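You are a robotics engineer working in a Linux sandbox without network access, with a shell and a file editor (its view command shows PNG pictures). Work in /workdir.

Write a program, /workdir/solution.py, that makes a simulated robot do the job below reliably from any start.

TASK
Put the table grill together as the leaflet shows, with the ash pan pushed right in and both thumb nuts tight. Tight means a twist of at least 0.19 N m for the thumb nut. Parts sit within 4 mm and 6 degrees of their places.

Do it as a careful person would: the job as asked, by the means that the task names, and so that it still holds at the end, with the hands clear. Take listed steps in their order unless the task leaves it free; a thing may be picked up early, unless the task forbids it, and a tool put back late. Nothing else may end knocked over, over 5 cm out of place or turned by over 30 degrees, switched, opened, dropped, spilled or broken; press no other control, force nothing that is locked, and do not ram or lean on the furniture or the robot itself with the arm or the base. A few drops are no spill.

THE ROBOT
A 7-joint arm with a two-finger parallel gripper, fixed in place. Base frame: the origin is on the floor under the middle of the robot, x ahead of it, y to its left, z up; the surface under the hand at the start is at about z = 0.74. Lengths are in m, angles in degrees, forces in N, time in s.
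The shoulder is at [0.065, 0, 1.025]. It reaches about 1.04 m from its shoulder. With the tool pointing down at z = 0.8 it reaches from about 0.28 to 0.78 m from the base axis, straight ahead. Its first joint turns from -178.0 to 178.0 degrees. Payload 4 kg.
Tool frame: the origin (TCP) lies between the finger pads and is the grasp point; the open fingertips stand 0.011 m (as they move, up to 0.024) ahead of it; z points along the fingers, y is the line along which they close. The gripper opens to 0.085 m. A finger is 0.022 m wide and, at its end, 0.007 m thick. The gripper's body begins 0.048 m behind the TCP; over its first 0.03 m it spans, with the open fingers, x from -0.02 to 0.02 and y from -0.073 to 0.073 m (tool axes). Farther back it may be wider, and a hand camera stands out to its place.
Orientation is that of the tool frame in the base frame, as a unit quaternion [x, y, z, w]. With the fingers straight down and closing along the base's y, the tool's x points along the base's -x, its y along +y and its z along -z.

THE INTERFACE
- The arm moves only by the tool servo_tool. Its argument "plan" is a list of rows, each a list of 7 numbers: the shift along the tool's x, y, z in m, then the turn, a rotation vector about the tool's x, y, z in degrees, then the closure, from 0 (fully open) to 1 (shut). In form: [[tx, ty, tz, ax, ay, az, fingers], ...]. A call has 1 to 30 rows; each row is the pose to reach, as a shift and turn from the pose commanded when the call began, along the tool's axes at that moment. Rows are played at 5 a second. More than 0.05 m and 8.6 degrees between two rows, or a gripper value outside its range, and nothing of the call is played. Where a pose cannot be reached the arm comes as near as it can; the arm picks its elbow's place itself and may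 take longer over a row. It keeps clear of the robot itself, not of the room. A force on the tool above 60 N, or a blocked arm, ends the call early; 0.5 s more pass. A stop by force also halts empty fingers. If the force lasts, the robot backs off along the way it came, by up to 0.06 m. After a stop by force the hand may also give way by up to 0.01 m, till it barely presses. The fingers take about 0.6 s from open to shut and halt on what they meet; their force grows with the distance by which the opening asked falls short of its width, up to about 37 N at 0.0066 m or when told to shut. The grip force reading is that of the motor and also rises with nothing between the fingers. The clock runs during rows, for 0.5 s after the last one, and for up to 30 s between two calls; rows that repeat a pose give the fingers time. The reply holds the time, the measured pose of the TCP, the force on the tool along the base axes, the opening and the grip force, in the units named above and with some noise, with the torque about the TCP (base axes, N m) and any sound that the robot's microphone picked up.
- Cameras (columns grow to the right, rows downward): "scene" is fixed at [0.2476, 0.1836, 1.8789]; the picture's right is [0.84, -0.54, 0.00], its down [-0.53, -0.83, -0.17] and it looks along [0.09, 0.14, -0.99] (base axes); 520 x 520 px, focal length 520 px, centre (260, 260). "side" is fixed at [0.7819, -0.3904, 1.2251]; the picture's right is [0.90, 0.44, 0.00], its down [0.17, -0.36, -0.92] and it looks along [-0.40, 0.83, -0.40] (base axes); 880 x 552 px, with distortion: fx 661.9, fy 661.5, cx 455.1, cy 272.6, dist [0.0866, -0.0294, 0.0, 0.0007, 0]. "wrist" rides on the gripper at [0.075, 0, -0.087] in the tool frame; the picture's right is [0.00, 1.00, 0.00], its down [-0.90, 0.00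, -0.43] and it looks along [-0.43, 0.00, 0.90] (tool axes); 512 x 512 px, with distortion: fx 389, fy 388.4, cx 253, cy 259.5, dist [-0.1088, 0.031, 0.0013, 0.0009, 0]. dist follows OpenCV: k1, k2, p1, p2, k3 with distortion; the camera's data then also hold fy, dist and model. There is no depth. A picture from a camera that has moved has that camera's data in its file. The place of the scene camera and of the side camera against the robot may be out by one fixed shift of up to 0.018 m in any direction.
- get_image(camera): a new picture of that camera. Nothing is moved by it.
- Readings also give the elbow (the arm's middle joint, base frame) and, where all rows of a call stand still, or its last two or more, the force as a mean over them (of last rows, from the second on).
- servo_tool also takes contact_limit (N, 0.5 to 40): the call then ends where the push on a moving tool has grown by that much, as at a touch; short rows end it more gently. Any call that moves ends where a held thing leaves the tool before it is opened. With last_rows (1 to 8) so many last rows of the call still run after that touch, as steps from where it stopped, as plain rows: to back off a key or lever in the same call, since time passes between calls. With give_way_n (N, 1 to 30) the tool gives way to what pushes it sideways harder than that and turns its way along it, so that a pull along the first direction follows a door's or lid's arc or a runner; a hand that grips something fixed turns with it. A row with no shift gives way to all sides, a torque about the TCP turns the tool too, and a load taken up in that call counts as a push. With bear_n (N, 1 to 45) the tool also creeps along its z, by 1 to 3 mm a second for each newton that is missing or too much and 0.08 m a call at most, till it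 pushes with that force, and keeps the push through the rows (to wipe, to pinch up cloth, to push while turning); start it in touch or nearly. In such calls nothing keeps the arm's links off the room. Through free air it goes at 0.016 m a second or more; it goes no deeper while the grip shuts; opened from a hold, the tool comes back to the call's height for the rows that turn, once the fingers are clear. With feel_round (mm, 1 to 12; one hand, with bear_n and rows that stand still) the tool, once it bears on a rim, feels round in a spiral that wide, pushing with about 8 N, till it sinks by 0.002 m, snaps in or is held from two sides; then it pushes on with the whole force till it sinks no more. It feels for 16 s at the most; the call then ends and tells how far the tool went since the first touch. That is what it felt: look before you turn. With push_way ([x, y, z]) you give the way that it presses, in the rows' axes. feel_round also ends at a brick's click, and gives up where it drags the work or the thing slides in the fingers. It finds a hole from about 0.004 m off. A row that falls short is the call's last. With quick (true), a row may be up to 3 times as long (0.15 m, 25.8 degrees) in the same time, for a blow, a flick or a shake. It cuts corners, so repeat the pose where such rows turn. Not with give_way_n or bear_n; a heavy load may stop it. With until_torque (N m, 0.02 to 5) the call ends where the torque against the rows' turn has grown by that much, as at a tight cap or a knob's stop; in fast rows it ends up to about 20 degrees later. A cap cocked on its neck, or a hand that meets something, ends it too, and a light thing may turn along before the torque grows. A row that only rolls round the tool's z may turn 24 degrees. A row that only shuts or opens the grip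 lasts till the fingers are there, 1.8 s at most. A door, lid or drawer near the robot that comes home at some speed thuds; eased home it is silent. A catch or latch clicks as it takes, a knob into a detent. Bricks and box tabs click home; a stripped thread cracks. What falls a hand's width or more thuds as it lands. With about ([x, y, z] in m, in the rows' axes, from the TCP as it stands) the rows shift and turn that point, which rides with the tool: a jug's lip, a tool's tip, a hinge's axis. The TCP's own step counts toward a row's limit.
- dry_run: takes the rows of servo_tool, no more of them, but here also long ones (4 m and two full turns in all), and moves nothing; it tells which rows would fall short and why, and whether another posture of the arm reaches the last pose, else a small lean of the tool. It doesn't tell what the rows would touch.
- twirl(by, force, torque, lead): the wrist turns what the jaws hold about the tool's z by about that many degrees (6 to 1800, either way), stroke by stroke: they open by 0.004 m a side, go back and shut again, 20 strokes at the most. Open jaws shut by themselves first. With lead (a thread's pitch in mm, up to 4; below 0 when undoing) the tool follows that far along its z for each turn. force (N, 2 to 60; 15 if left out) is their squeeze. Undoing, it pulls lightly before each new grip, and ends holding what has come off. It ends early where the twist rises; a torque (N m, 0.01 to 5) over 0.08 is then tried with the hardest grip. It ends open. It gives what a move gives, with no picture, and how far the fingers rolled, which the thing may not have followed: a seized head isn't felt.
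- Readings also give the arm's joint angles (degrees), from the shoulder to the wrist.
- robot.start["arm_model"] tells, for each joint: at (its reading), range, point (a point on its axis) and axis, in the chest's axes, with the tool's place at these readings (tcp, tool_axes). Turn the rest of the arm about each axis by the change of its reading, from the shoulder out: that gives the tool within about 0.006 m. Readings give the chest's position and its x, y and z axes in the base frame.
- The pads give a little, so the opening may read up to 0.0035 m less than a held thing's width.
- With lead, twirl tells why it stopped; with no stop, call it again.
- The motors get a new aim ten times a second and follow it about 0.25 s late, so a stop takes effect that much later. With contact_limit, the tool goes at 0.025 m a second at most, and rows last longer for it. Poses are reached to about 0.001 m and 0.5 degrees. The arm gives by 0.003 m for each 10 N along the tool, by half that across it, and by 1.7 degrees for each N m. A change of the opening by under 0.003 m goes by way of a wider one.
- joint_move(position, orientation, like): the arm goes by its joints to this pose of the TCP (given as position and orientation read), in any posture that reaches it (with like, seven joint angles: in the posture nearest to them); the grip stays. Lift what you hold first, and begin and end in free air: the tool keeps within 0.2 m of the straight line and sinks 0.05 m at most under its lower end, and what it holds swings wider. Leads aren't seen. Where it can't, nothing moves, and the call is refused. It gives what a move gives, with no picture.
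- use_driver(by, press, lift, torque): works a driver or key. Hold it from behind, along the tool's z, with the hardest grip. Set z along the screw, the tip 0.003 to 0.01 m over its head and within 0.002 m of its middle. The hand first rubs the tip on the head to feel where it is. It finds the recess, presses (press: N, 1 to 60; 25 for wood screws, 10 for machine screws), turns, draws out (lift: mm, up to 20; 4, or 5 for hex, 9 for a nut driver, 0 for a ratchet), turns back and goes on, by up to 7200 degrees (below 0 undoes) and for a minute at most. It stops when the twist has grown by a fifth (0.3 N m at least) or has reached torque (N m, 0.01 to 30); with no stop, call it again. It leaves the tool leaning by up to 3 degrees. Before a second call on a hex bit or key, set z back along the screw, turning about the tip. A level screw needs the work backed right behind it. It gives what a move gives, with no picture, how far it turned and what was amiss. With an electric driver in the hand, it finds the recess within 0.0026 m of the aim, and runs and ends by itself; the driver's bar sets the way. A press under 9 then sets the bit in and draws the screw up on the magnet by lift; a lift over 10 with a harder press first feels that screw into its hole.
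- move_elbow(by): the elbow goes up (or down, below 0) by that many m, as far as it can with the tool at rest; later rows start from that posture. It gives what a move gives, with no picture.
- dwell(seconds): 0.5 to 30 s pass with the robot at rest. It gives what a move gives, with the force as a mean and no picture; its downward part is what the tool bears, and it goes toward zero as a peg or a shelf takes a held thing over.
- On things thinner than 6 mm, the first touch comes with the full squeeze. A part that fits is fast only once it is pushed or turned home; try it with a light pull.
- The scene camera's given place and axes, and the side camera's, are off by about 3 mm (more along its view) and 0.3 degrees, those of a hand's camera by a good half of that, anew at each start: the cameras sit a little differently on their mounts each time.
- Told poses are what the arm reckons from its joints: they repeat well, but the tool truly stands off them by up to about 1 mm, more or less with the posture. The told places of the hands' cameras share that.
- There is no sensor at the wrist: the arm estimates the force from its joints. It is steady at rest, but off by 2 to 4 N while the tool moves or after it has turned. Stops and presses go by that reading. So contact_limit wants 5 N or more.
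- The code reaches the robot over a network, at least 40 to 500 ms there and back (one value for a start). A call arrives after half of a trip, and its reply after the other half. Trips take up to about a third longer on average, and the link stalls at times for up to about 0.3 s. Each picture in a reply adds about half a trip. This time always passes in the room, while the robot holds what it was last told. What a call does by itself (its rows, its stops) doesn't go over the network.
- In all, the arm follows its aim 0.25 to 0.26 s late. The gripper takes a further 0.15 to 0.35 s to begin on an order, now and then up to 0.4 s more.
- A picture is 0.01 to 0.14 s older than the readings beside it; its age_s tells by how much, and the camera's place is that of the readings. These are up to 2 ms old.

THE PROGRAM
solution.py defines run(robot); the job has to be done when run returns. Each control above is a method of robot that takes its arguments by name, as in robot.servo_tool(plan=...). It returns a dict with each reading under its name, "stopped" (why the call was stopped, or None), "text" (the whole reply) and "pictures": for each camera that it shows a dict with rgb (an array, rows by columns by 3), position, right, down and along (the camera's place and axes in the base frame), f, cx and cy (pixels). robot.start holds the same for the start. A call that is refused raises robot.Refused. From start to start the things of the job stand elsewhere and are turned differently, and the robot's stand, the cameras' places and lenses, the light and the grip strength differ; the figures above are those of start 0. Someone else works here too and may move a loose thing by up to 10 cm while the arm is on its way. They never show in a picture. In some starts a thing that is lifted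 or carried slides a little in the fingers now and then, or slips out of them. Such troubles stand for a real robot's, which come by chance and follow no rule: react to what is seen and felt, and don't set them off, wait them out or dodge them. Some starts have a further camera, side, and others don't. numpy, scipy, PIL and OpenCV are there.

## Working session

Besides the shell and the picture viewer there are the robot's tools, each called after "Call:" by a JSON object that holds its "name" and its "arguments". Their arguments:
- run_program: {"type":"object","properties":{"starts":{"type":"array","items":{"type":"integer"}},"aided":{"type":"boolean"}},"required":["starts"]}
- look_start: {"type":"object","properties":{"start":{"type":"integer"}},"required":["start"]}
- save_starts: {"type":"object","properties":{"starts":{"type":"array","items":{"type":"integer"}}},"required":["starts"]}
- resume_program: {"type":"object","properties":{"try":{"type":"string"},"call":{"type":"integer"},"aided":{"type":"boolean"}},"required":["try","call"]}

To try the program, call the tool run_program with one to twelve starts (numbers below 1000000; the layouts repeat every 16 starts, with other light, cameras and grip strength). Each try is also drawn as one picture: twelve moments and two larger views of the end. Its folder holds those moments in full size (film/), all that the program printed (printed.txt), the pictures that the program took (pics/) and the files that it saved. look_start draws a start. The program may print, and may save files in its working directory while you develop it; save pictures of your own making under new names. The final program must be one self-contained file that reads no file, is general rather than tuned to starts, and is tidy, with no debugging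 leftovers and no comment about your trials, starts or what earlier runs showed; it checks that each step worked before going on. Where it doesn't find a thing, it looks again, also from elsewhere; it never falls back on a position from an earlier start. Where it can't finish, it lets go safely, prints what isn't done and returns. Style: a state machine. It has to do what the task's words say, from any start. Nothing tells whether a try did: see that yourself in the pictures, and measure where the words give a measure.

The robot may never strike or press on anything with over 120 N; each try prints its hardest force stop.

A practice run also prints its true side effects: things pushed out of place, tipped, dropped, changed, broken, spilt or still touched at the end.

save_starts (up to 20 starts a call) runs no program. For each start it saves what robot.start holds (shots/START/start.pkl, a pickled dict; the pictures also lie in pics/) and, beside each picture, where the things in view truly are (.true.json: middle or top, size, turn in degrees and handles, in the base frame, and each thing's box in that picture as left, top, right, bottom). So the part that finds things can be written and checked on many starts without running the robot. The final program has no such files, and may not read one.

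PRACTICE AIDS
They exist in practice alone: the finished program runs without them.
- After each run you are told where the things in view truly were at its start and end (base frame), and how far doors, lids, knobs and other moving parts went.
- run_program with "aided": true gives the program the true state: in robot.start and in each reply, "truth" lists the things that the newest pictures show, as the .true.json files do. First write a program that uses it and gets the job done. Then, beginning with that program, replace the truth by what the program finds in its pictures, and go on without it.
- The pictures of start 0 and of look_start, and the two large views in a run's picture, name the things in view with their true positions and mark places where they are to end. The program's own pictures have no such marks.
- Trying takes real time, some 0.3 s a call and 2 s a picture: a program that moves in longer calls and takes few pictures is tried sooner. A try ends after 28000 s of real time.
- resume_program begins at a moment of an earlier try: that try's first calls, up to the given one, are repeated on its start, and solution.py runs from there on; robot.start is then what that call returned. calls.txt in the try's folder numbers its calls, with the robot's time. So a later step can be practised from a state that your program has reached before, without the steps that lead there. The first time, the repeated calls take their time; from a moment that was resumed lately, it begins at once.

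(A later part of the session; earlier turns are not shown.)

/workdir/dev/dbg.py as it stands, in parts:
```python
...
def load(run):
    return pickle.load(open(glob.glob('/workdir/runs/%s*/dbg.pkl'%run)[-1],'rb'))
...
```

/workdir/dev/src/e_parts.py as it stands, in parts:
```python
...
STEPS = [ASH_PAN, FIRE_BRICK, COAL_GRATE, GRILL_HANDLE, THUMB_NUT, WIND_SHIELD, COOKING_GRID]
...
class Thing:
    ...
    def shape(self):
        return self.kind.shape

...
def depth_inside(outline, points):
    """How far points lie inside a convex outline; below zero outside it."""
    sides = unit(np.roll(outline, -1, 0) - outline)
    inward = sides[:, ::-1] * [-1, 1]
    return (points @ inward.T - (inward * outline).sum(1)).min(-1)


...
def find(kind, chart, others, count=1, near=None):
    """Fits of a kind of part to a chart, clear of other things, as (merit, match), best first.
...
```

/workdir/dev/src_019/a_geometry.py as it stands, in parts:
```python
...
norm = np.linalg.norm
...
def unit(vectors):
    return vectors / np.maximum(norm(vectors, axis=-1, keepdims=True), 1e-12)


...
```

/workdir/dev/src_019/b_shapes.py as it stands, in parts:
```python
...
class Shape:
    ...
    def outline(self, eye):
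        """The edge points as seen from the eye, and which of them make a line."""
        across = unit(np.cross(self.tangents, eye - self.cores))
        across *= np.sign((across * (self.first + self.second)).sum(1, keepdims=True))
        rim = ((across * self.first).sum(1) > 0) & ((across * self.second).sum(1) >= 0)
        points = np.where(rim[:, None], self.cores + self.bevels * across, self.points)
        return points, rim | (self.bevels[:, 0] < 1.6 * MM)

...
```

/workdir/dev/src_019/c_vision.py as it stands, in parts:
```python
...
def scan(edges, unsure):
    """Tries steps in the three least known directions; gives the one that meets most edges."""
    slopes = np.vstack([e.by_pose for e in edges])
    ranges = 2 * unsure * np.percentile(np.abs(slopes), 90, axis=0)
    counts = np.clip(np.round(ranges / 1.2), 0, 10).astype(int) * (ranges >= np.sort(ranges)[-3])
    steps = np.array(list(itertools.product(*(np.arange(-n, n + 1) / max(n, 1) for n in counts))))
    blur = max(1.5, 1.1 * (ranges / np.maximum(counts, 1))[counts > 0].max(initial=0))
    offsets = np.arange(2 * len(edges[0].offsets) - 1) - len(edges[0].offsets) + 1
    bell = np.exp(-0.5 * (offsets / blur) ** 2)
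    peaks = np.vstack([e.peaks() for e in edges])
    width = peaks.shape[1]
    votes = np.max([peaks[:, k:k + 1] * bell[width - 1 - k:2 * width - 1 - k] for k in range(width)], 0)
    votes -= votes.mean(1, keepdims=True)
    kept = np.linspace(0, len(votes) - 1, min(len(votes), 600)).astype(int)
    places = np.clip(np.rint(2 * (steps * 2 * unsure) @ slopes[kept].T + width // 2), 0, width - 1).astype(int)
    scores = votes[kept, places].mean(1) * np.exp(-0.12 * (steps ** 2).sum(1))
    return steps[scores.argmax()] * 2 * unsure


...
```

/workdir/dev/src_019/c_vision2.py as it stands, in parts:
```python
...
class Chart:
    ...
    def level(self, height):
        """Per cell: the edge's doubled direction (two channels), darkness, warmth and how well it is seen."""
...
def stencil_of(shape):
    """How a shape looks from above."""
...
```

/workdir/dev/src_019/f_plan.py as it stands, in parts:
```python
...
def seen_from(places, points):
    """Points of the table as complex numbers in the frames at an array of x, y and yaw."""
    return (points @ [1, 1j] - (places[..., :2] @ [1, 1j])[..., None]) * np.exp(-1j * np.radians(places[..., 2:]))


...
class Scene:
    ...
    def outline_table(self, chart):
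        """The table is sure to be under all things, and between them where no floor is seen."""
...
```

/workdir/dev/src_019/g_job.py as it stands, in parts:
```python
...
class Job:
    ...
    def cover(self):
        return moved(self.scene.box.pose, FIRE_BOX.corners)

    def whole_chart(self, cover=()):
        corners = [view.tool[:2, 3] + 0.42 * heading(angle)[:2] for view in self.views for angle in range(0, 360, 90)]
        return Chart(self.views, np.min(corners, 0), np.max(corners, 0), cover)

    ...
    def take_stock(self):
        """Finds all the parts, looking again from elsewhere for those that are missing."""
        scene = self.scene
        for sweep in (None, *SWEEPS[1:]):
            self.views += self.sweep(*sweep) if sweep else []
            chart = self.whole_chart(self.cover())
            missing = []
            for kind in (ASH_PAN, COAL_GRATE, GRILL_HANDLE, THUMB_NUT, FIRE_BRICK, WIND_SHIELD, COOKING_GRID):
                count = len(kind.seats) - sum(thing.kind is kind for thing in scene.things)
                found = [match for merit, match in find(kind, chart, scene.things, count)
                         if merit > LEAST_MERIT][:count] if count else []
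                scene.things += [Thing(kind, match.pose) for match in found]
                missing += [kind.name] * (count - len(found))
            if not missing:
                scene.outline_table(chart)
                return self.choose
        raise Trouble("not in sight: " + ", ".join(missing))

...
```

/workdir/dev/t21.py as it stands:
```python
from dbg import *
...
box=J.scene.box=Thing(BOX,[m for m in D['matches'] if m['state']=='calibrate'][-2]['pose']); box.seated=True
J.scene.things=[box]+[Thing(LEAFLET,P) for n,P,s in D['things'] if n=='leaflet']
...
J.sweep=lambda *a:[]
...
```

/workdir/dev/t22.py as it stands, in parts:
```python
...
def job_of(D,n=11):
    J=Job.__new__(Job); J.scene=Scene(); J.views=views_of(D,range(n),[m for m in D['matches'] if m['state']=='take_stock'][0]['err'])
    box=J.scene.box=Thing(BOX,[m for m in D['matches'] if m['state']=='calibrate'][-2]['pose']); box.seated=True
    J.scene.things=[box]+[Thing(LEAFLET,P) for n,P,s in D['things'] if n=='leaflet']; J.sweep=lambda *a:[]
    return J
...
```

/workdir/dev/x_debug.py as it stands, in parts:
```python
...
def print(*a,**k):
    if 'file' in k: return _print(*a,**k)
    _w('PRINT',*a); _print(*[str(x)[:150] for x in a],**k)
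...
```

```bash
cd /workdir/dev; sed -n 291,545p src/g_job.py
```

```text
        arm.open_to(grip.opening)
        arm.go(within_reach(raised(arm.pose, 0.1)))
        return self.arrange if self.spot(box, [self.look()], 0.05) else self.seek_box

    def plan_step(self):
        """Picks the part for the next seat; one that can't go straight there is first laid nearer."""
        scene, (kind, index) = self.scene, self.tasks[0]
        parts = scene.loose(kind)
        self.wanted = scene.usable_grips(parts[0], index)
        if not self.wanted:
            self.thing = scene.box
            raise Trouble(f"the hand does not get to the seat of the {kind.name}")
        options = [(pickup[0], part) for part in parts if (pickup := scene.pickup(part, self.wanted))]
        if options:
            return self.begin(min(options, key=lambda option: option[0])[1], self.wanted, self.wanted, index)
        if move := scene.first_move(parts, list(self.wanted)):
            return self.begin(*move)
        self.thing = parts[0]
        raise Trouble(f"the {kind.name} is out of reach")

    def plan_righting(self):
        """Picks the grip that stands a toppled part up; failing that, it is first laid where this can be done."""
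        scene = self.scene
        thing = self.thing = next(thing for thing in scene.things if thing.kind.becomes)
        for pose in thing.twins()[:2]:
            thing.pose = pose
            if move := scene.righting(thing) or scene.first_move([thing], thing.kind.fitting):
                return self.begin(*move)
        raise Trouble(f"the {thing.kind.name} has toppled out of reach")

    # ---- states: fitting a part

    def fetch(self):
        """Looks at the part from close by, takes it and lifts it."""
        arm, thing, kind, before = self.arm, self.thing, self.thing.kind, self.thing.pose
        _, grip, twin, roll = self.scene.pickup(thing, self.choice)
        self.grip, self.origin = grip, None
        arm.open_to(grip.opening)
        self.travel(within_reach(backed_off(twin @ grip.rolled(roll))))
        if not self.spot(thing, [self.look()]):
            return self.seek
        tool = thing.pose @ inv(before) @ twin @ grip.rolled(roll)
        distance, angle = apart(before, thing.pose)
        if thing.kind is not kind or distance > 0.012 or angle > 10 or strain(tool) > 1:
            return self.choose
        self.close_on(tool, grip)
        self.held, self.origin, self.misses = inv(grip.pose), tool @ inv(grip.rolled(roll)), 0
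        step = self.scene.way_out(thing, tool, grip.width)
        if step.any():
            arm.follow([[arm.pose, raised(arm.pose, 0.002), shift(*step + 0.002 * UP) @ arm.pose]], 0.008)
        lifted = within_reach(raised(arm.pose, 0.012))
        arm.follow([[arm.pose, lifted, within_reach(raised(lifted, 0.025))]], 0.012, 3.0)
        measured = self.measure_held(self.look(), roll)
        return self.line_up if measured and self.place is not None else self.set_aside

    def set_aside(self):
        """Sets the held part down at a free spot, a toppled one if possible turned by a quarter."""
        scene, thing, kind, spot = self.scene, self.thing, self.thing.kind, None
        if kind.becomes and self.grip in kind.fitting:
            spot = scene.righting_spot(thing, self.held, self.grip.opening)
        if spot is None:
            spot = scene.best_spot(thing, self.held, self.grip.opening, self.wanted)
        else:
            righted = kind.righted(self.held)
            thing.kind, self.held, self.grip = kind.becomes, righted, self.grip.reframed(inv(righted) @ self.held)
            self.wanted, self.origin = thing.kind.fitting, spot
        spot = self.origin if spot is None else spot
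        self.travel(raised(spot @ inv(self.held), 0.03))
        if self.measure_held(self.look()):
            self.arm.go(raised(spot @ inv(self.held), 0.012))
        self.lower(spot @ inv(self.held), -UP, 0.0015)
        thing.pose = spot
        self.let_go(self.grip.opening)
        return self.choose

    def line_up(self):
        """Carries the part to its seat's entry, and measures it and the box in one picture."""
        arm, scene, thing, kind = self.arm, self.scene, self.thing, self.thing.kind
        cost, self.seat = min(((scene.seating_cost(thing, place, self.held, self.grip.width + LETTING_GO), place)
                               for place in thing.twins(kind.seats[self.place])), key=lambda option: option[0])
        if cost == np.inf:
            return self.set_aside
        if apart(arm.pose, self.seated_tool(kind.entry))[0] > 0.01:
            self.travel(self.seated_tool(kind.entry))
        for _ in range(3):
            view = self.look()
            if not self.measure_held(view):
                return self.set_aside
            if not self.measure_box(view):
                return self.seek_box
            distance, angle = apart(arm.pose, self.seated_tool(kind.entry))
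            arm.settle(self.seated_tool(kind.entry))
            if distance < 0.004 and angle < 2.5:
                break
        return {ASH_PAN: self.slide_in, THUMB_NUT: self.start_nut}.get(kind, self.lower_in)

    def back_out(self):
        """After a miss: back to the entry, to measure again."""
        if not self.arm.feel(self.seated_tool(self.thing.kind.entry), 20.0, 0.005) and self.holding():
            return self.release
        self.misses += 1
        if self.misses >= len(self.thing.kind.nudges):
            self.troubles += 1
            return self.set_aside
        return self.seek_box if self.misses == 2 and self.thing.kind is ASH_PAN else self.line_up

    def slide_in(self):
        """Slides the pan through the slot and pushes it right home."""
        arm, inward = self.arm, self.scene.box.pose[:3, 1]
        if not arm.feel(self.seated_tool((0, -0.085, 0.003)), 7.0, 0.003):
            return self.back_out
        if self.lower(self.seated_tool((0, -0.008, 0.0015)), inward, 0, 10.0) > 0.01:
            return self.back_out
        if self.lower(self.seated_tool((0, 0, 0.001)), inward, 0.0035, 7.0) > 0.002:
            return self.back_out
        return self.release

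    def lower_in(self):
        """Lowers the part to just above its seat, or as near to it as the fingers can go."""
        thing = self.thing
        goal = self.seated_tool(thing.kind.short * UP)
        expected = goal @ self.held
        if self.lower(goal, -UP) > 0.002:
            return self.back_out
        self.measure_held(self.look())
        distance, angle = apart(thing.pose, expected)
        return self.release if distance < 0.004 and angle < 4 else self.back_out

    def start_nut(self):
        """Lowers the nut over the stud's tip, down to the first thread."""
        if not 0.003 < self.lower(self.seated_tool((0, 0, 0)), -UP, 0, 5.0) < 0.0095:
            return self.back_out
        return self.tighten

    def tighten(self):
        """Runs the nut down, two turns at a time, then pulls it as tight as the hardest grip allows."""
        lowest = self.seated_tool((0, 0, 0))[:3, 3]
        height = self.arm.pose[2, 3] - lowest[2]
        self.held, self.thing.pose, self.unchecked = None, self.scene.box.pose @ self.seat, True
        for turns in range(2, 14, 2):
            place = lowest + max(height - turns * PITCH, 0) * UP
            if self.screw(place, 720, 15, SNUG) and any(self.screw(place, 60, 60, torque) for torque in TIGHT):
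                self.tight = True
                return self.release
        raise Trouble("the thumb nut does not come tight")

    def release(self):
        self.thing.pose, self.unchecked = self.scene.box.pose @ self.seat, True
        self.let_go(self.grip.width + (0.012 if self.thing.kind is THUMB_NUT else LETTING_GO))
        return self.inspect

    def inspect(self):
        """Checks that the part sits in its seat; in doubt, also from other sides."""
        thing, box, kind = self.thing, self.scene.box, self.thing.kind
        self.arm.open_to(FULL_OPENING)
        side, views = posture(self.arm.pose)[2], []
        for turned in (0, 100, 190):
            views.append(self.look_from(thing.pose[:3, 3] + 0.02 * UP, 0.13, wrap(side - np.copysign(turned, side)))
                         if turned else self.look())
            self.measure_box(views[-1])
            match = self.measure_seated(views)
            errors = [apart(match.pose, box.pose @ self.seat @ rest) for rest in kind.rests]
            standing_out = moved(inv(box.pose), match.pose[:3, 3])[1] - self.seat[1, 3] < -0.002
            if (match.quality > 0.4 and any(distance < 0.004 and angle < 5 for distance, angle in errors)
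                    and not (kind is ASH_PAN and standing_out) and (kind is not THUMB_NUT or self.tight)):
                thing.pose, thing.seated = box.pose @ self.seat, True
                self.tasks.pop(0)
                self.troubles, self.visits, self.unchecked, self.tight = 0, 0, False, False
                return self.choose
        if match.quality <= 0.4:
            self.unchecked = False
            raise Trouble(f"the {kind.name} is not in its seat")
        thing.pose = match.pose
        return self.retake

    def retake(self):
        """Takes a part that sits badly in the fingers again, with the tool as it was at the seat."""
        thing, grip = self.thing, self.grip
        self.troubles += 1
        tool = self.scene.box.pose @ self.seat @ grip.pose
        tips = moved(thing.pose @ grip.pose, grip.tip * UP)
        tool = shift(*tips - moved(tool, grip.tip * UP)) @ tool
        if not self.scene.hand_clear(tool, grip.width + LETTING_GO, thing, -MM):
            raise Trouble(f"the {thing.kind.name} sits badly and is out of the fingers' reach")
        self.arm.open_to(grip.width + LETTING_GO)
        self.travel(within_reach(backed_off(tool, 0.06)))
        self.close_on(tool, grip)
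        self.held, self.unchecked = inv(tool) @ thing.pose, False
        on_thread = thing.kind is THUMB_NUT and apart(thing.pose, self.scene.box.pose @ self.seat)[0] < 0.007
        return self.tighten if on_thread else self.back_out

    # ---- states: when something is amiss

    def seek_box(self):
        """Looks for the box when it is not where it was."""
        box = self.scene.box
        self.arm.draw_back(raised(self.arm.pose, 0.03))
        views = []
        for roll in (60, -60):
            views.append(self.look_from(moved(box.pose, 0.105 * UP), 0.22, roll))
            if self.spot(box, views, 0.13):
                return self.line_up if self.holding() and self.place is not None else self.choose
        raise Trouble("the fire box is not in sight")

    def seek(self):
        """Looks for a part that is not where it was: round that place, back along its way, all over the table."""
        thing = self.thing
        self.arm.open_to(FULL_OPENING)
        thing.pose = on_table(*thing.pose[:2, 3], yaw_of(thing.pose))
        last = thing.pose[:3, 3]
        back = 0 * UP if self.origin is None else self.origin[:3, 3] - last
        views, back = [], unit(back) * min(norm(back), 0.2)
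        for share, distance, roll in ((0, 0.27, 70), (0.6, 0.27, -70), (0.3, 0.2, 0)):
            views.append(self.look_from(last + share * back, distance, roll))
            if self.spot(thing, views, 0.16 + share * norm(back)):
                return self.choose
        if self.spot(thing, views + self.sweep(*SWEEPS[self.troubles % len(SWEEPS)]), 0.6):
            return self.choose
        raise Trouble(f"the {thing.kind.name} is not in sight")

    def recover(self):
        """Keeps what is in the fingers; else opens them, draws back and looks again."""
        arm = self.arm
        if self.scene.table is None:
            arm.draw_back(raised(arm.pose, 0.02))
            return self.survey
        if self.holding():
            arm.draw_back(raised(arm.pose, 0.02))
            return self.set_aside
        if self.held is not None:
            self.thing.pose, self.held = arm.pose @ self.held, None
        if self.grip and arm.width < self.grip.opening - 0.002:
            arm.open_to(self.grip.opening)
        arm.draw_back(backed_off(arm.pose, 0.05))
        if self.thing is None or self.thing.seated:
            return self.seek_box
        return self.inspect if self.unchecked else self.seek

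    def finish(self):
        self.arm.draw_back(raised(self.arm.pose, 0.08))
        print("The grill is put together.")

    def give_up(self):
        """Sets down what is held, draws the hand back and tells what is left."""
        print("Not done: " + (", ".join(kind.name for kind, _ in self.tasks) or "drawing the hand back"))
        if self.holding():
            self.arm.feel(raised(self.arm.pose, TABLE - (self.arm.pose @ self.held)[2, 3] - 0.002), 6.0, 0.004)
        self.let_go(self.grip.opening if self.grip else FULL_OPENING)


def run(robot):
    Job(robot).run()
```

```bash
cd /workdir/dev; cat t21.py; echo ------; cat t22.py; echo ------; cat x_debug.py; echo -----; cat x_exp.py; echo ------; cat dbg.py; echo; cat t19.py; free -m; ls ../tries 2>/dev/null | tail -20; ls ..
```

```text
from dbg import *
import resource
D=load(sys.argv[1]); D['views']=D['views'][:18]; print('loaded',rss())
op=Optics(); op.mount_error=[m for m in D['matches'] if m['state']=='take_stock'][0]['err'].copy()
J=Job.__new__(Job); J.scene=Scene(); J.views=[]
for p in D['views'][:11]:
    p=dict(p); p['rgb']=cv2.imdecode(p['png'],1); J.views.append(View(p,p['tool'],p['width'],op))
box=J.scene.box=Thing(BOX,[m for m in D['matches'] if m['state']=='calibrate'][-2]['pose']); box.seated=True
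J.scene.things=[box]+[Thing(LEAFLET,P) for n,P,s in D['things'] if n=='leaflet']
print('views',rss()); t=time.process_time()
J.sweep=lambda *a:[]
print(J.whole_chart().cells.shape)
J.take_stock(); print('stock',rss(),time.process_time()-t); t=time.process_time()
J.scene.box_plan(); print('plan',rss(),time.process_time()-t)
------
from dbg import *
def views_of(D,ids,err):
    op=Optics(); op.mount_error=err.copy(); V={}
    for j in sorted(set(ids)|set(range(11))):
        p=dict(D['views'][j]); p['rgb']=cv2.imdecode(p['png'],1); V[j]=View(p,p['tool'],p['width'],op); V[j].rgb=p['rgb']; V[j].id=j
    return [V[j] for j in ids]
def job_of(D,n=11):
    J=Job.__new__(Job); J.scene=Scene(); J.views=views_of(D,range(n),[m for m in D['matches'] if m['state']=='take_stock'][0]['err'])
    box=J.scene.box=Thing(BOX,[m for m in D['matches'] if m['state']=='calibrate'][-2]['pose']); box.seated=True
    J.scene.things=[box]+[Thing(LEAFLET,P) for n,P,s in D['things'] if n=='leaflet']; J.sweep=lambda *a:[]
    return J
if __name__=='__main__':
    D=load('019_start69'); J=job_of(D); c=J.whole_chart(J.cover())
    sc=c.scores(stencil_of(BRICK),173); i,j=np.unravel_index(norm(c.cells-[.376,.007],axis=2).argmin(),sc.shape)
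    print(sc[i-2:i+3,j-5:j+6]); print(c.off_floor[i-2:i+3,j-5:j+6]*1)
    for ids in ([8,9,4],[3,4,2],[8],[9],[4],[3]):
        m=Match(BRICK,on_table(.376,.007,173),[J.views[k] for k in ids],spread(4,4,0,0,0,3)); print(ids,m.quality,m.count,xyy(m.pose))
    L=c.level(0.042)[0]
    mont([draw(J.views[k],BRICK,m.pose,full=True) for k in (8,9,4)]+[(np.clip(np.dstack([L[...,3],c.off_floor*.5,sc]),0,1)*255).astype(np.uint8)],'/tmp/m0.png',2)
------
import pickle,time,traceback,sys
LONGEST_TIME=1700
_LOG=open('trace.txt','w'); _D=dict(views=[],matches=[],t=0.0,truth=None,job=None,depth=0,state='')
def _w(*a): print('%6.1f'%_D['t'],*a,file=_LOG,flush=True)
_print=print
def print(*a,**k):
    if 'file' in k: return _print(*a,**k)
    _w('PRINT',*a); _print(*[str(x)[:150] for x in a],**k)
np.set_printoptions(precision=2,suppress=True,linewidth=200)
_SH={FIRE_BOX:'box',PAN:'pan',BRICK:'brick',GRATE:'grate',HANDLE:'handle',NUT:'nut',SHIELD:'shield',GRID:'grid'}
_SH.update({FIRE_BRICK.lies[1].shape:'brickend',FIRE_BRICK.lies[2].shape:'brickflat',WIND_SHIELD.lies[1].shape:'shieldflat',THUMB_NUT.lies[1].shape:'nutedge',THUMB_NUT.lies[2].shape:'nutflip'})
def _six(P): return untwist(P)*[1e3,1e3,1e3,57.3,57.3,57.3]
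class _Robot:
    def __init__(s,r): s.r=r; s.start=r.start; s.Refused=r.Refused; s.n=0
    def __getattr__(s,name):
        def call(**k):
            rep=getattr(s.r,name)(**k); s.n+=1; _D['t']=rep.get('time_s',_D['t'])
            if rep.get('truth'): _D['truth']=rep['truth']
            if name!='get_image':
                kk={a:(len(b) if a=='plan' else b) for a,b in k.items()}
                extra=[l for l in rep['text'].split('\n') if not any(l.startswith(x) for x in ('time_s','position','orientation','wrist_','width','gripper_force','joint angles','elbow','chest','truth'))]
                _w('  #%d'%s.n,name,kk,'p',np.array(rep['position'])*1e3,'F',np.array(rep['wrist_force']),'T%.2f'%rep['wrist_torque'][2],'w%.1f'%(rep['width']*1e3),'g%.0f'%rep['gripper_force'],'q',np.array(rep['joint angles']).round().astype(int)[[2,3,5,6]],'|',(rep['stopped'] or '')[:60 if name=='servo_tool' else 300],' '.join(l for l in extra if not l.startswith(('joints allow','mean force','stopped in row')))[:400])
            return rep
        return call
_NM={'ash pan':'drawer','fire brick':'brick','coal grate':'grate','handle':'handle','thumb nut':'nut','wind shield':'shield','cooking grid':'grid','fire box':'body'}
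def _tr():
    j=_D['job']
    if not(j and j.thing and _D['truth']): return ''
    try:
        L=[t for t in _D['truth'] if 'centre' in t or 'middle' in t]; P=j.thing.pose if j.held is None else j.arm.pose@j.held
        c=moved(P,j.thing.shape.corners.reshape(-1,3)); c=(c.min(0)+c.max(0))/2
        t=min(L,key=lambda t:norm(np.array(t.get('centre',t.get('middle')))-c))
        return 'TRUE '+' '.join(str(v) for k,v in t.items() if k not in('size','box','handles'))[:110]+' mine %s'%(c*1e3).round(1)
    except Exception as e: return repr(e)
_vi=View.__init__
def _view(s,picture,tool,width,err):
    _vi(s,picture,tool,width,err); s.id=len(_D['views'])
    _D['views'].append(dict({k:v for k,v in picture.items() if k!='rgb'},png=cv2.imencode('.png',picture['rgb'])[1],tool=tool,width=width,state=_D['state'],t=_D['t'],truth=_D['truth'],err=err.mount_error.copy())); _w('  view',s.id,_tr())
View.__init__=_view
_mi=Match.__init__
def _match(s,shape,guess,views,unsure,about=None,blockers=(),mount_spread=None):
    _mi(s,shape,guess,views,unsure,about,blockers,mount_spread)
    s.rec=dict(shape=_SH.get(shape),guess=guess,pose=s.pose,views=[v.id for v in views],unsure=unsure,about=about,blockers=[(_SH.get(a),b) for a,b in blockers if a in _SH],quality=s.quality,state=_D['state'],err=views[0].optics.mount_error.copy())
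    if not _D['depth']: _note(s)
def _note(s,x=''):
    r=s.rec; _D['matches'].append(r); A=r['about'] if r['about'] is not None and not x else r['guess']
    _w('  match',len(_D['matches'])-1,r['shape'],'v',r['views'],'q%.2f n%d'%(s.quality,s.count),x,'d',_six(inv(A)@s.pose@inv(r['guess'])@A),'at',np.r_[s.pose[:3,3]*1e3,yaw_of(s.pose)])
Match.__init__=_match
_find=find
def find(*a,**k):
    _D['depth']+=1
    try: F=_find(*a,**k)
    finally: _D['depth']-=1
    for merit,m in F[:(a[3] if len(a)>3 else 1)+1]: _note(m,'merit %.2f'%merit)
    return F
def _wrap(name):
    f=getattr(Job,name)
    def g(self):
        _D['state']=name; _w('STATE',name,self.thing.kind.name if self.thing else '','place',self.place,'grip',(self.grip.lean,round(self.grip.width*1e3)) if self.grip else '')
        return f(self)
    g.__name__=name; setattr(Job,name,g)
import inspect as _ins
for _n,_f in list(vars(Job).items()):
    if callable(_f) and not _n.startswith('_') and _n not in ('run','look','whole_chart','pickup','cover','holding','fitted') and len(_ins.signature(_f).parameters)==1: _wrap(_n)
def run(robot):
    t=time.time(); job=Job(_Robot(robot)); _D['job']=job
    try: job.run()
    except Exception: _w(traceback.format_exc()); _print(traceback.format_exc()[-900:])
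    _w('END real %.0f cpu %.0f'%(time.time()-t,time.process_time()),'err',job.optics.mount_error*[1e3,1e3,1e3,57.3,57.3,57.3])
    pickle.dump(dict(views=_D['views'],matches=_D['matches'],things=[(t.kind.name,t.pose,t.seated) for t in job.scene.things]),open('dbg.pkl','wb'))
-----
import random
class Exp(Job):
    def __init__(s,robot):
        super().__init__(robot); s.todo={FIRE_BRICK:1,WIND_SHIELD:1,THUMB_NUT:9}; s.rng=random.Random(int(robot.start['position'][0]*1e6)); s.first=True
        s.tasks=[(ASH_PAN,0),(FIRE_BRICK,0),(WIND_SHIELD,0),(THUMB_NUT,0)]
    def plan_step(s):
        if s.tasks[0][0] is ASH_PAN: s.tasks.pop(0)
        return Job.plan_step(s)
    def line_up(s):
        k=s.thing.kind
        if s.todo.get(k):
            s.todo[k]-=1; h=s.rng.choice([.02,.04,.07,.07] if k is THUMB_NUT else [0,.02,.04,.07]); arm=s.arm
            _w('PRINT','DROP',k.name,h)
            a=within_reach(raised(arm.pose,h)); d=unit((s.scene.box.pose-arm.pose)[:3,3]*[1,1,0])*s.rng.choice([0,.004,.008])
            arm.go(a); arm.closure=closure_for(arm.width+.009)
            arm.play([shift(*d*j)@raised(a,.003*j) for j in range(1,6)]); arm.open_to(0); s.visits=0; s.troubles=0
            s.look(); raise Trouble('dropped')
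        if k is THUMB_NUT: s.tasks=[]; s.origin=s.origin; return s.set_aside
        return Job.line_up(s)
def run(robot):
    t=time.time(); job=Exp(_Robot(robot)); _D['job']=job
    try: job.run()
    except Exception: _w(traceback.format_exc()); _print(traceback.format_exc()[-900:])
    _w('END real %.0f cpu %.0f'%(time.time()-t,time.process_time()))
    pickle.dump(dict(views=_D['views'],matches=_D['matches'],things=[(t.kind.name,t.pose,t.seated) for t in job.scene.things]),open('dbg.pkl','wb'))
LONGEST_TIME=1300
------
from lib import *
SH={'box':FIRE_BOX,'pan':PAN,'brick':BRICK,'grate':GRATE,'handle':HANDLE,'nut':NUT,'shield':SHIELD,'grid':GRID}
SH.update(nutedge=THUMB_NUT.lies[1].shape,nutflip=THUMB_NUT.lies[2].shape,brickend=FIRE_BRICK.lies[1].shape,brickflat=FIRE_BRICK.lies[2].shape,shieldflat=WIND_SHIELD.lies[1].shape)
def load(run):
    return pickle.load(open(glob.glob('/workdir/runs/%s*/dbg.pkl'%run)[-1],'rb'))
def view(D,i,err=None):
    p=dict(D['views'][i]); p['rgb']=cv2.imdecode(p['png'],1); return mkview(p,p['err'].copy() if err is None else err)
def show(D,k,full=True,size=620,pose=None):
    m=D['matches'][k]; v=view(D,m['views'][0],m['err'])
    return draw(v,SH[m['shape']],m['pose'] if pose is None else pose,[(SH[a],b) for a,b in m['blockers']],size=size,full=full)
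if __name__=='__main__':
    ims=[];lab=[]
    for a in sys.argv[1:]:
        if '_' in a: D=load(a); continue
        lab.append(a)
        ims.append(cv2.resize(gam(view(D,int(a[1:])).rgb,.7),(620,620),interpolation=cv2.INTER_CUBIC) if a[0]=='v' else show(D,int(a[1:]),False) if a[0]=='z' else show(D,int(a)))
    mont(ims,'/tmp/m0.png',3 if len(ims)!=4 else 2,labels=lab,scale=1 if len(ims)<7 else .8)

import os
os.environ['OPENBLAS_NUM_THREADS']='1'
from dbg import *
cv2.setNumThreads(1)
KN={'box':BOX,'pan':ASH_PAN,'brick':FIRE_BRICK,'grate':COAL_GRATE,'handle':GRILL_HANDLE,'nut':THUMB_NUT,'shield':WIND_SHIELD,'grid':COOKING_GRID}
def one(f):
    D=pickle.load(open(f,'rb')); op=Optics()
    ms=[m for m in D['matches'] if m['state']=='take_stock']
    op.mount_error=ms[0]['err'].copy(); vs=[]
    for j in range(11):
        p=dict(D['views'][j]); p['rgb']=cv2.imdecode(p['png'],1); vs.append(View(p,p['tool'],p['width'],op))
    box=Thing(BOX,[m for m in D['matches'] if m['state']=='calibrate'][-2]['pose']); box.seated=True
    things=[box]+[Thing(LEAFLET,P) for n,P,s in D['things'] if n=='leaflet']
    for n,k in KN.items():
        things+=[Thing(k,m['pose']) for m in ms if m['shape']==n][:len(k.seats)]
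    out={}
    for v in (vs[1:2],vs[3:4],vs[5:6],vs[7:8],vs[9:10]):
        c=v[0].tool[:2,3]; chart=Chart(v,c-.3,c+.3,moved(box.pose,FIRE_BOX.corners))
        for K in (FIRE_BRICK,THUMB_NUT,WIND_SHIELD):
            for n,k in enumerate(K.lies):
                F=find(k,chart,things); key=K.name[-3:]+str(n)
                out[key]=max(out.get(key,0),F[0][0] if F else 0)
    return f.split('/')[-2]+' '+' '.join('%s %.2f'%x for x in out.items())
if __name__=='__main__':
    from multiprocessing import Pool
    fs=[f for a in sys.argv[1:] for f in sorted(glob.glob('/workdir/runs/%s*/dbg.pkl'%a))]
    for o in Pool(2).imap(one,fs): print(o,flush=True)
               total        used        free      shared  buff/cache   available
Mem:            3984         299        3742          13         133        3685
Swap:              0           0           0
dev
pics
runs
shots
solution.py
start0
trace.txt
```

```bash
cd /workdir/dev; cat t9.py; cat tl.sh tr.sh
```

```text
import os
os.environ['OPENBLAS_NUM_THREADS']='1'; os.environ['OMP_NUM_THREADS']='1'
from t8 import *
cv2.setNumThreads(1)
class FakeArm: time=0; width=0; pose=shift(.3,.3,1.1)@pointing_down(45); roll=0
class R: Refused=KeyError
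def perturb(S,rng,count,far=.1):
    for t in rng.permutation(S.loose())[:count]:
        for _ in range(50):
            P=on_table(*(t.pose[:2,3]+rng.uniform(0,far)*heading(rng.uniform(0,360))[:2]),yaw_of(t.pose)+rng.uniform(-40,40))
            o=t.footprint(P)
            if depth_inside(S.table,o).min()>0 and radius(P[:3,3])<max(.8,radius(t.pose[:3,3])) and all(depth_inside(x.footprint(below=1),o).max()<-.02 and depth_inside(o,x.footprint(below=1)).max()<-.02 for x in S.others(t)):
                t.pose=P; break
class Sim(Job):
    def __init__(s,S):
        s.robot,s.arm,s.scene=R,FakeArm(),S
        s.tasks=[(k,i) for k in STEPS for i in range(len(k.seats))]
        s.thing=s.grip=s.held=s.place=s.seat=s.wanted=s.origin=None; s.troubles=s.visits=s.misses=0; s.log=''; s.ok=False
    def survey(s): return s.choose
    def fetch(s):
        _,s.grip,twin,roll=s.scene.pickup(s.thing,s.choice); s.held=inv(s.grip.pose); s.origin=s.thing.pose=twin; s.roll=roll; s.arm.pose=twin@s.grip.pose
        t=s.thing
        if os.environ.get('T') and len(t.kind.lies)>1 and not hasattr(t,'fell') and s.place is not None:
            t.fell=1; s.held=None; K=t.kind.lies[-1]
            for _ in range(200):
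                sign=np.random.choice([0,180]) if t.kind is FIRE_BRICK else 0
                P=t.pose@turn('z',sign+np.random.normal(0,15))@shift(*np.random.normal(0,.015,2))@(shift(.028) if t.kind is FIRE_BRICK else shift(0,.06))
                o=Thing(K,P).footprint()
                if all(depth_inside(x.footprint(),o).max()<-.003 and depth_inside(o,x.footprint()).max()<-.003 for x in s.scene.others(t) if x.kind is BOX or not x.seated): break
            t.found_at(K,P); s.log+=' FELL(r%.2f)'%radius(P[:3,3]); return s.choose
        return s.line_up if s.place is not None else s.set_aside
    def travel(s,goal): s.arm.pose=goal
    def measure_held(s,*a): return False
    def look(s): pass
    def lower(s,*a): return 0
    def let_go(s,*a):
        s.log+=' [%s l%d %.0fcm]'%(s.thing.kind.name[-4:]+str(s.thing.kind.upright.lies.index(s.thing.kind)),s.grip.lean,100*norm(s.thing.pose[:2,3]-s.origin[:2,3])); s.held=None
    def line_up(s):
        t=s.thing; t.pose=s.scene.box.pose@t.kind.seats[s.place]; t.seated=True; s.tasks.pop(0); s.held=None; s.log+=' '+t.kind.name[-4:][0]+('r%d'%s.roll if s.roll else ''); s.visits=0
        return s.choose
    def slide_box(s):
        w=s.scene.box_way; s.scene.slides+=1; s.log+=' BOX%s g%d'%(((w[-1]-w[0])*[100,100,1]).round().astype(int),BOX.grips.index(s.grip)); s.scene.box.pose=level_poses(w)[-1]@turn('z',np.random.normal(0,2))@shift(*np.random.normal(0,.002,2)); s.thing=s.scene.box
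        return s.after_slide if hasattr(s,'after_slide') else s.arrange
    def recover(s): s.log+=' TROUBLE'; s.held=None; s.troubles+=3; return s.choose
    def finish(s): s.ok=True
    def give_up(s): s.log+=' GIVEUP'
def one(a):
    s,seed=a; S=scene_of(s); S.table=pickle.load(open('/tmp/table%d.pkl'%s,'rb')); np.random.seed(seed)
    if seed: perturb(S,np.random.default_rng(seed*100+s),10,.07)
    im=plot(S); t=time.time(); J=Sim(S); J.run()
    (not J.ok or 'TROUBLE' in J.log or J.log.count('BOX')>1 or J.log.count('[')>5 or os.environ.get('V')) and print(s,seed,'ok' if J.ok else 'FAIL','%.0fs'%(time.time()-t),J.log,flush=True); return J.ok,im,plot(S,S.box_way)
if __name__=='__main__':
    from multiprocessing import Pool
    A=[(int(a.split(':')[0]),int(a.split(':')[1])) for a in sys.argv[1:] if ':' in a]+[(s,int(a)) for a in sys.argv[1:] if ':' not in a for s in range(16,32)]
    Rr=Pool(2).map(one,A,1); bad=[(a,r) for a,r in zip(A,Rr) if not r[0]][:6]
    if bad: mont([i for a,r in bad for i in r[1:]],'/tmp/m0.png',4,labels=[a for a,r in bad for i in (0,1)],scale=.75)
#!/bin/bash
# timeline of states
for r in "$@"; do for d in /workdir/runs/$r*/; do echo "== $(basename $d) $(tail -1 $d/trace.txt | cut -c1-28)"; grep -E "STATE|PRINT" $d/trace.txt | grep -v -E "STATE (choose|plan_step|release)" | awk '{ if($2=="PRINT"){$2="";printf "\n  !!%s\n",$0} else {k=$4; if($5!="place")k=$5; if(k!=last){printf "[%s] ",k; last=k}; printf "%d:%s ", $1,$3}}'; echo; done; done
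#!/bin/bash
# trace between times: tr.sh run t0 t1 [regex]
awk -v a=$2 -v b=$3 '$1>=a&&$1<=b' /workdir/runs/$1*/trace.txt | grep -E "${4:-.}" | sed "s/  */ /g; s/servo_tool {'plan': /s/; s/, 'contact_limit':/ cl/; s/the force on the tool.*//; s/\[ /[/g" | cut -c1-${5:-170}
```

```bash
cd /workdir/dev; python3 - <<'E'
import re
def sub(f,a,b):
    s=open(f).read(); assert s.count(a)==1,(f,a,s.count(a)); open(f,'w').write(s.replace(a,b))
sub('src/e_parts.py','''    sides = unit(np.roll(outline, -1, 0) - outline)
    inward = sides[:, ::-1] * [-1, 1]
    return (points @ inward.T - (inward * outline).sum(1)).min(-1)''','''    inward = unit(np.roll(outline, -1, 0) - outline)[:, ::-1] * [-1, 1]
    corners = norm(inward - np.roll(inward, 1, 0), axis=1) > 1e-3
    return functools.reduce(np.minimum, (points @ way - start @ way
                                         for start, way in zip(outline[corners], inward[corners])))''')
sub('src/f_plan.py','''    return (points @ [1, 1j] - (places[..., :2] @ [1, 1j])[..., None]) * np.exp(-1j * np.radians(places[..., 2:]))''',
'''    origins, turned = places[..., :1] + 1j * places[..., 1:2], np.exp(-1j * np.radians(places[..., 2:]))
    return (np.complex64(points @ [1, 1j]) - np.complex64(origins)) * np.complex64(turned)''')
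sub('src/g_job.py','''                scene.outline_table(chart)
                return self.choose''','''                scene.outline_table(chart)
                self.views = []
                return self.choose''')
E
cat lib.py | head -20; python3 build.py; python3 t21.py 019_start64;  python3 t21.py 019_start70
```

```text
import sys,glob,pickle,time
sys.path.insert(0,'/workdir/dev')
for _f in sorted(glob.glob('/workdir/dev/src/*.py')): exec(compile(open(_f).read(),_f,'exec'))
from mont import *
from logs import *
np.set_printoptions(precision=2,suppress=True,linewidth=170)
def mkview(p,err):
    tool=p['tool'] if 'tool' in p else frame(p['R'],p['tcp'])
    if not isinstance(err,Optics): o=Optics(); o.mount_error=err; err=o
    v=View(p,tool,p.get('width',.0853),err); v.rgb=p['rgb']; return v
def draw(view,shape,pose,blockers=(),size=600,g=.7,pad=20,full=False):
    e=Edges(view,shape,pose,pose,blockers,2); U=e.pixels
    if len(U)==0 or full: x0=y0=0;x1=y1=511
    else: x0,y0=np.clip(U.min(0)-pad,0,511).astype(int); x1,y1=np.clip(U.max(0)+pad,0,511).astype(int)
    s=size/max(x1-x0,y1-y0)
    im=cv2.resize(gam(view.rgb[y0:y1,x0:x1],g),None,fx=s,fy=s,interpolation=cv2.INTER_CUBIC)
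    if len(U):
      o,c=e.nearest()
      for u,ee,ww in zip(U,o,c):
        q=((u-[x0,y0]+.5)*s-.5)*16; cv2.circle(im,(int(q[0]),int(q[1])),14,(0,255,0) if abs(ee)<.9 and ww>0.1 else (255,0,0),-1,cv2.LINE_AA,4)
loaded 88/100
views 127/132
(356, 413, 2)
stock 218/293 17.436795511
plan 218/293 0.9434347609999989
loaded 89/103
views 128/133
(425, 345, 2)
stock 193/283 17.689473389
plan 218/283 1.1184897909999982
```

```bash
cd /workdir/dev; cat > ed.py <<'E'
def sub(f,a,b):
    f='/workdir/dev/src/'+[x for x in __import__('os').listdir('/workdir/dev/src') if x.startswith(f)][0] if '.' not in f else f
    s=open(f).read(); assert s.count(a)==1,(f,a,s.count(a)); open(f,'w').write(s.replace(a,b))
E
python3 - <<'E'
from ed import *
sub('src/c_vision.py','''    peaks = np.vstack([e.peaks() for e in edges])
    width = peaks.shape[1]
    votes = np.max([peaks[:, k:k + 1] * bell[width - 1 - k:2 * width - 1 - k] for k in range(width)], 0)
    votes -= votes.mean(1, keepdims=True)
    kept = np.linspace(0, len(votes) - 1, min(len(votes), 600)).astype(int)
    places = np.clip(np.rint(2 * (steps * 2 * unsure) @ slopes[kept].T + width // 2), 0, width - 1).astype(int)
    scores = votes[kept, places].mean(1) * np.exp(-0.12 * (steps ** 2).sum(1))
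    return steps[scores.argmax()] * 2 * unsure''','''    kept = np.linspace(0, len(slopes) - 1, min(len(slopes), 600)).astype(int)
    peaks = np.vstack([e.peaks() for e in edges])[kept]
    width = peaks.shape[1]
    votes = functools.reduce(np.maximum, (peaks[:, [k]] * bell[width - 1 - k:][:width] for k in range(width)))
    votes -= votes.mean(1, keepdims=True)
    scores = sum(vote[np.clip(np.rint(steps @ (4 * unsure * slope) + width // 2), 0, width - 1).astype(int)]
                 for vote, slope in zip(votes, slopes[kept]))
    return steps[(scores * np.exp(-0.12 * (steps ** 2).sum(1))).argmax()] * 2 * unsure''')
E
python3 t21.py 019_start64;  python3 t21.py 019_start70; cat > /tmp/mem.py <<'E'
import tracemalloc,sys
sys.path.insert(0,'/workdir/dev')
from t22 import *
D=load('019_start64'); J=job_of(D); del D
tracemalloc.start(1)
c=J.whole_chart(J.cover())
def rep(n): print(n,[x>>20 for x in tracemalloc.get_traced_memory()]); tracemalloc.reset_peak()
c.level(0); rep('level0')
for k in STEPS:
    stencil_of(k.shape); rep('stencil'); find(k,c,J.scene.things); rep(k.name)
print(len(c.levels))
E
python3 /tmp/mem.py
```

```text
loaded 88/100
views 127/132
(356, 413, 2)
stock 215/269 14.52764857
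plan 215/269 0.8712082330000008
loaded 89/103
views 128/133
(425, 345, 2)
stock 192/270 15.112968093000001
plan 216/272 1.5880749809999983
level0 [71, 118]
stencil [71, 73]
ash pan [77, 103]
stencil [77, 77]
fire brick [82, 108]
stencil [82, 86]
coal grate [85, 111]
stencil [85, 86]
handle [88, 114]
stencil [88, 89]
thumb nut [88, 93]
stencil [88, 89]
wind shield [91, 116]
stencil [91, 98]
cooking grid [91, 99]
8
```

```bash
cd /workdir/runs; ls | tr '\n' ' '; echo; grep -h -o -E "\| [a-zA-Z ,']{10,60}" 01[249]*/trace.txt | sort | uniq -c | sort -rn | head -20; grep -E "thud|left the|lost|no longer" 0{0,10,11,12,13,14,15,16,19}*/trace.txt | sed 's/  */ /g' | cut -c1-260 | head -40
```

```text
002_start0 003_start0 004_start0 005_start16 005_start17 005_start18 005_start20 006_start19 006_start21 006_start22 006_start23 006_start24 006_start25 006_start26 006_start27 006_start28 006_start29 006_start30 006_start31 007_start30 008_start32 008_start35 008_start37 008_start46 009_start33 009_start34 009_start40 009_start42 010_start34 011_start34 012_start49 012_start50 012_start56 012_start58 013_start50 014_start48 014_start51 014_start52 014_start53 014_start54 014_start55 014_start57 014_start59 014_start60 014_start61 014_start62 014_start63 016_start55 017_start48 017_start50 017_start51 017_start53 017_start58 017_start62 018_start48 018_start51 018_start53 018_start58 019_start135 019_start64 019_start65 019_start66 019_start67 019_start68 019_start69 019_start70 019_start72 019_start73 019_start74 019_start75 
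    235 |  out of reach, approached as far as the arm can
    148 |  fingers rolled
    108 | stopped in row 
     90 | the twist at the wrist rose to the torque asked for fingers 
      2 |  stops so far
012_start49/trace.txt: 698.3 #228 servo_tool {'plan': 15} p [192.8 490.9 907.6] F [-1. -0.3 -5.1] T-0.03 w0.0 q [-21 85 62 9] | stopped in row 9: the held thing left the tool; the commande heard: thud
012_start49/trace.txt: 698.3 PRINT line_up: the arm was stopped: stopped in row 9: the held thing left the tool; the commanded pose is now the measured one
012_start49/trace.txt:1034.9 #297 servo_tool {'plan': 6} p [207.6 754.4 809.1] F [-1.1 -1.6 -0.2] T0.09 w0.0 q [ 16 46 52 -47] | stopped in row 6: the held thing left the tool; the commande 
012_start49/trace.txt:1034.9 PRINT fetch: the arm was stopped: stopped in row 6: the held thing left the tool; the commanded pose is now the measured one
014_start54/trace.txt: 189.6 #79 servo_tool {'plan': 23} p [ 395.2 -230.4 933.9] F [ 0.8 0.7 -0.3] T-0.09 w0.0 g22 q [ 7 104 56 74] | stopped in row 7: the held thing left the tool; the commande 
014_start54/trace.txt: 189.6 PRINT line_up: the arm was stopped: stopped in row 7: the held thing left the tool; the commanded pose is now the measured one
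014_start59/trace.txt: 375.9 #180 servo_tool {'plan': 6} p [412.7 203.7 800.4] F [ 1.2 -0.7 0.5] T-0.16 w0.0 g32 q [ -9 86 72 -28] | stopped in row 6: the held thing left the tool; the commande 
014_start59/trace.txt: 375.9 PRINT fetch: the arm was stopped: stopped in row 6: the held thing left the tool; the commanded pose is now the measured one
014_start59/trace.txt: 956.5 #300 servo_tool {'plan': 13} p [652.5 242.8 862.3] F [ 0. -1.4 -0.3] T-0.17 w0.0 g32 q [ 13 55 72 -36] | stopped in row 13: the held thing left the tool; the command 
014_start59/trace.txt: 956.5 PRINT set_aside: the arm was stopped: stopped in row 13: the held thing left the tool; the commanded pose is now the measured one
014_start60/trace.txt: 676.3 #246 servo_tool {'plan': 6} p [434.9 142. 808.4] F [-0.9 0. -0.9] T-0.19 w0.0 g22 q [-10 114 34 1] | stopped in row 6: the held thing left the tool; the commande 
014_start60/trace.txt: 676.3 PRINT fetch: the arm was stopped: stopped in row 6: the held thing left the tool; the commanded pose is now the measured one
014_start61/trace.txt: 265.0 #115 servo_tool {'plan': 26} p [-81.8 642.8 943.1] F [ 1.1 0. -1.3] T-0.15 w0.0 g21 q [-2 37 88 26] | stopped in row 9: the held thing left the tool; the commande 
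014_start61/trace.txt: 265.0 PRINT line_up: the arm was stopped: stopped in row 9: the held thing left the tool; the commanded pose is now the measured one
019_start69/trace.txt: 128.8 #51 servo_tool {'plan': 30} p [ 570.9 -240.9 931.2] F [0.8 0.1 0.7] T-0.16 w0.0 g31 q [ 32 66 84 -52] | stopped in row 7: the held thing left the tool; the commande 
019_start69/trace.txt: 128.8 PRINT line_up: the arm was stopped: stopped in row 7: the held thing left the tool; the commanded pose is now the measured one
019_start73/trace.txt: 705.2 #252 servo_tool {'plan': 24} p [242.8 469.6 937.5] F [-1.1 0.6 -0.1] T-0.10 w0.0 g20 q [-16 84 65 -10] | stopped in row 10: the held thing left the tool; the command heard: thud
019_start73/trace.txt: 705.2 PRINT line_up: the arm was stopped: stopped in row 10: the held thing left the tool; the commanded pose is now the measured one
019_start73/trace.txt: 796.3 #297 servo_tool {'plan': 22} p [162.1 539.7 827.2] F [ 1.5 -2.2 1. ] T0.42 w46.1 g0 q [24 76 65 58] | heard: thud
019_start74/trace.txt: 407.2 #172 servo_tool {'plan': 30} p [364.4 299.2 925.5] F [-1.3 1. -1.1] T0.06 w0.0 g17 q [ 10 100 60 -58] | stopped in row 10: the held thing left the tool; the command 
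019_start74/trace.txt: 407.2 PRINT line_up: the arm was stopped: stopped in row 10: the held thing left the tool; the commanded pose is now the measured onegrep: 010*/trace.txt: No such file or directory
grep: 011*/trace.txt: No such file or directory
grep: 013*/trace.txt: No such file or directory
grep: 015*/trace.txt: No such file or directory
grep: 016*/trace.txt: No such file or directory
```

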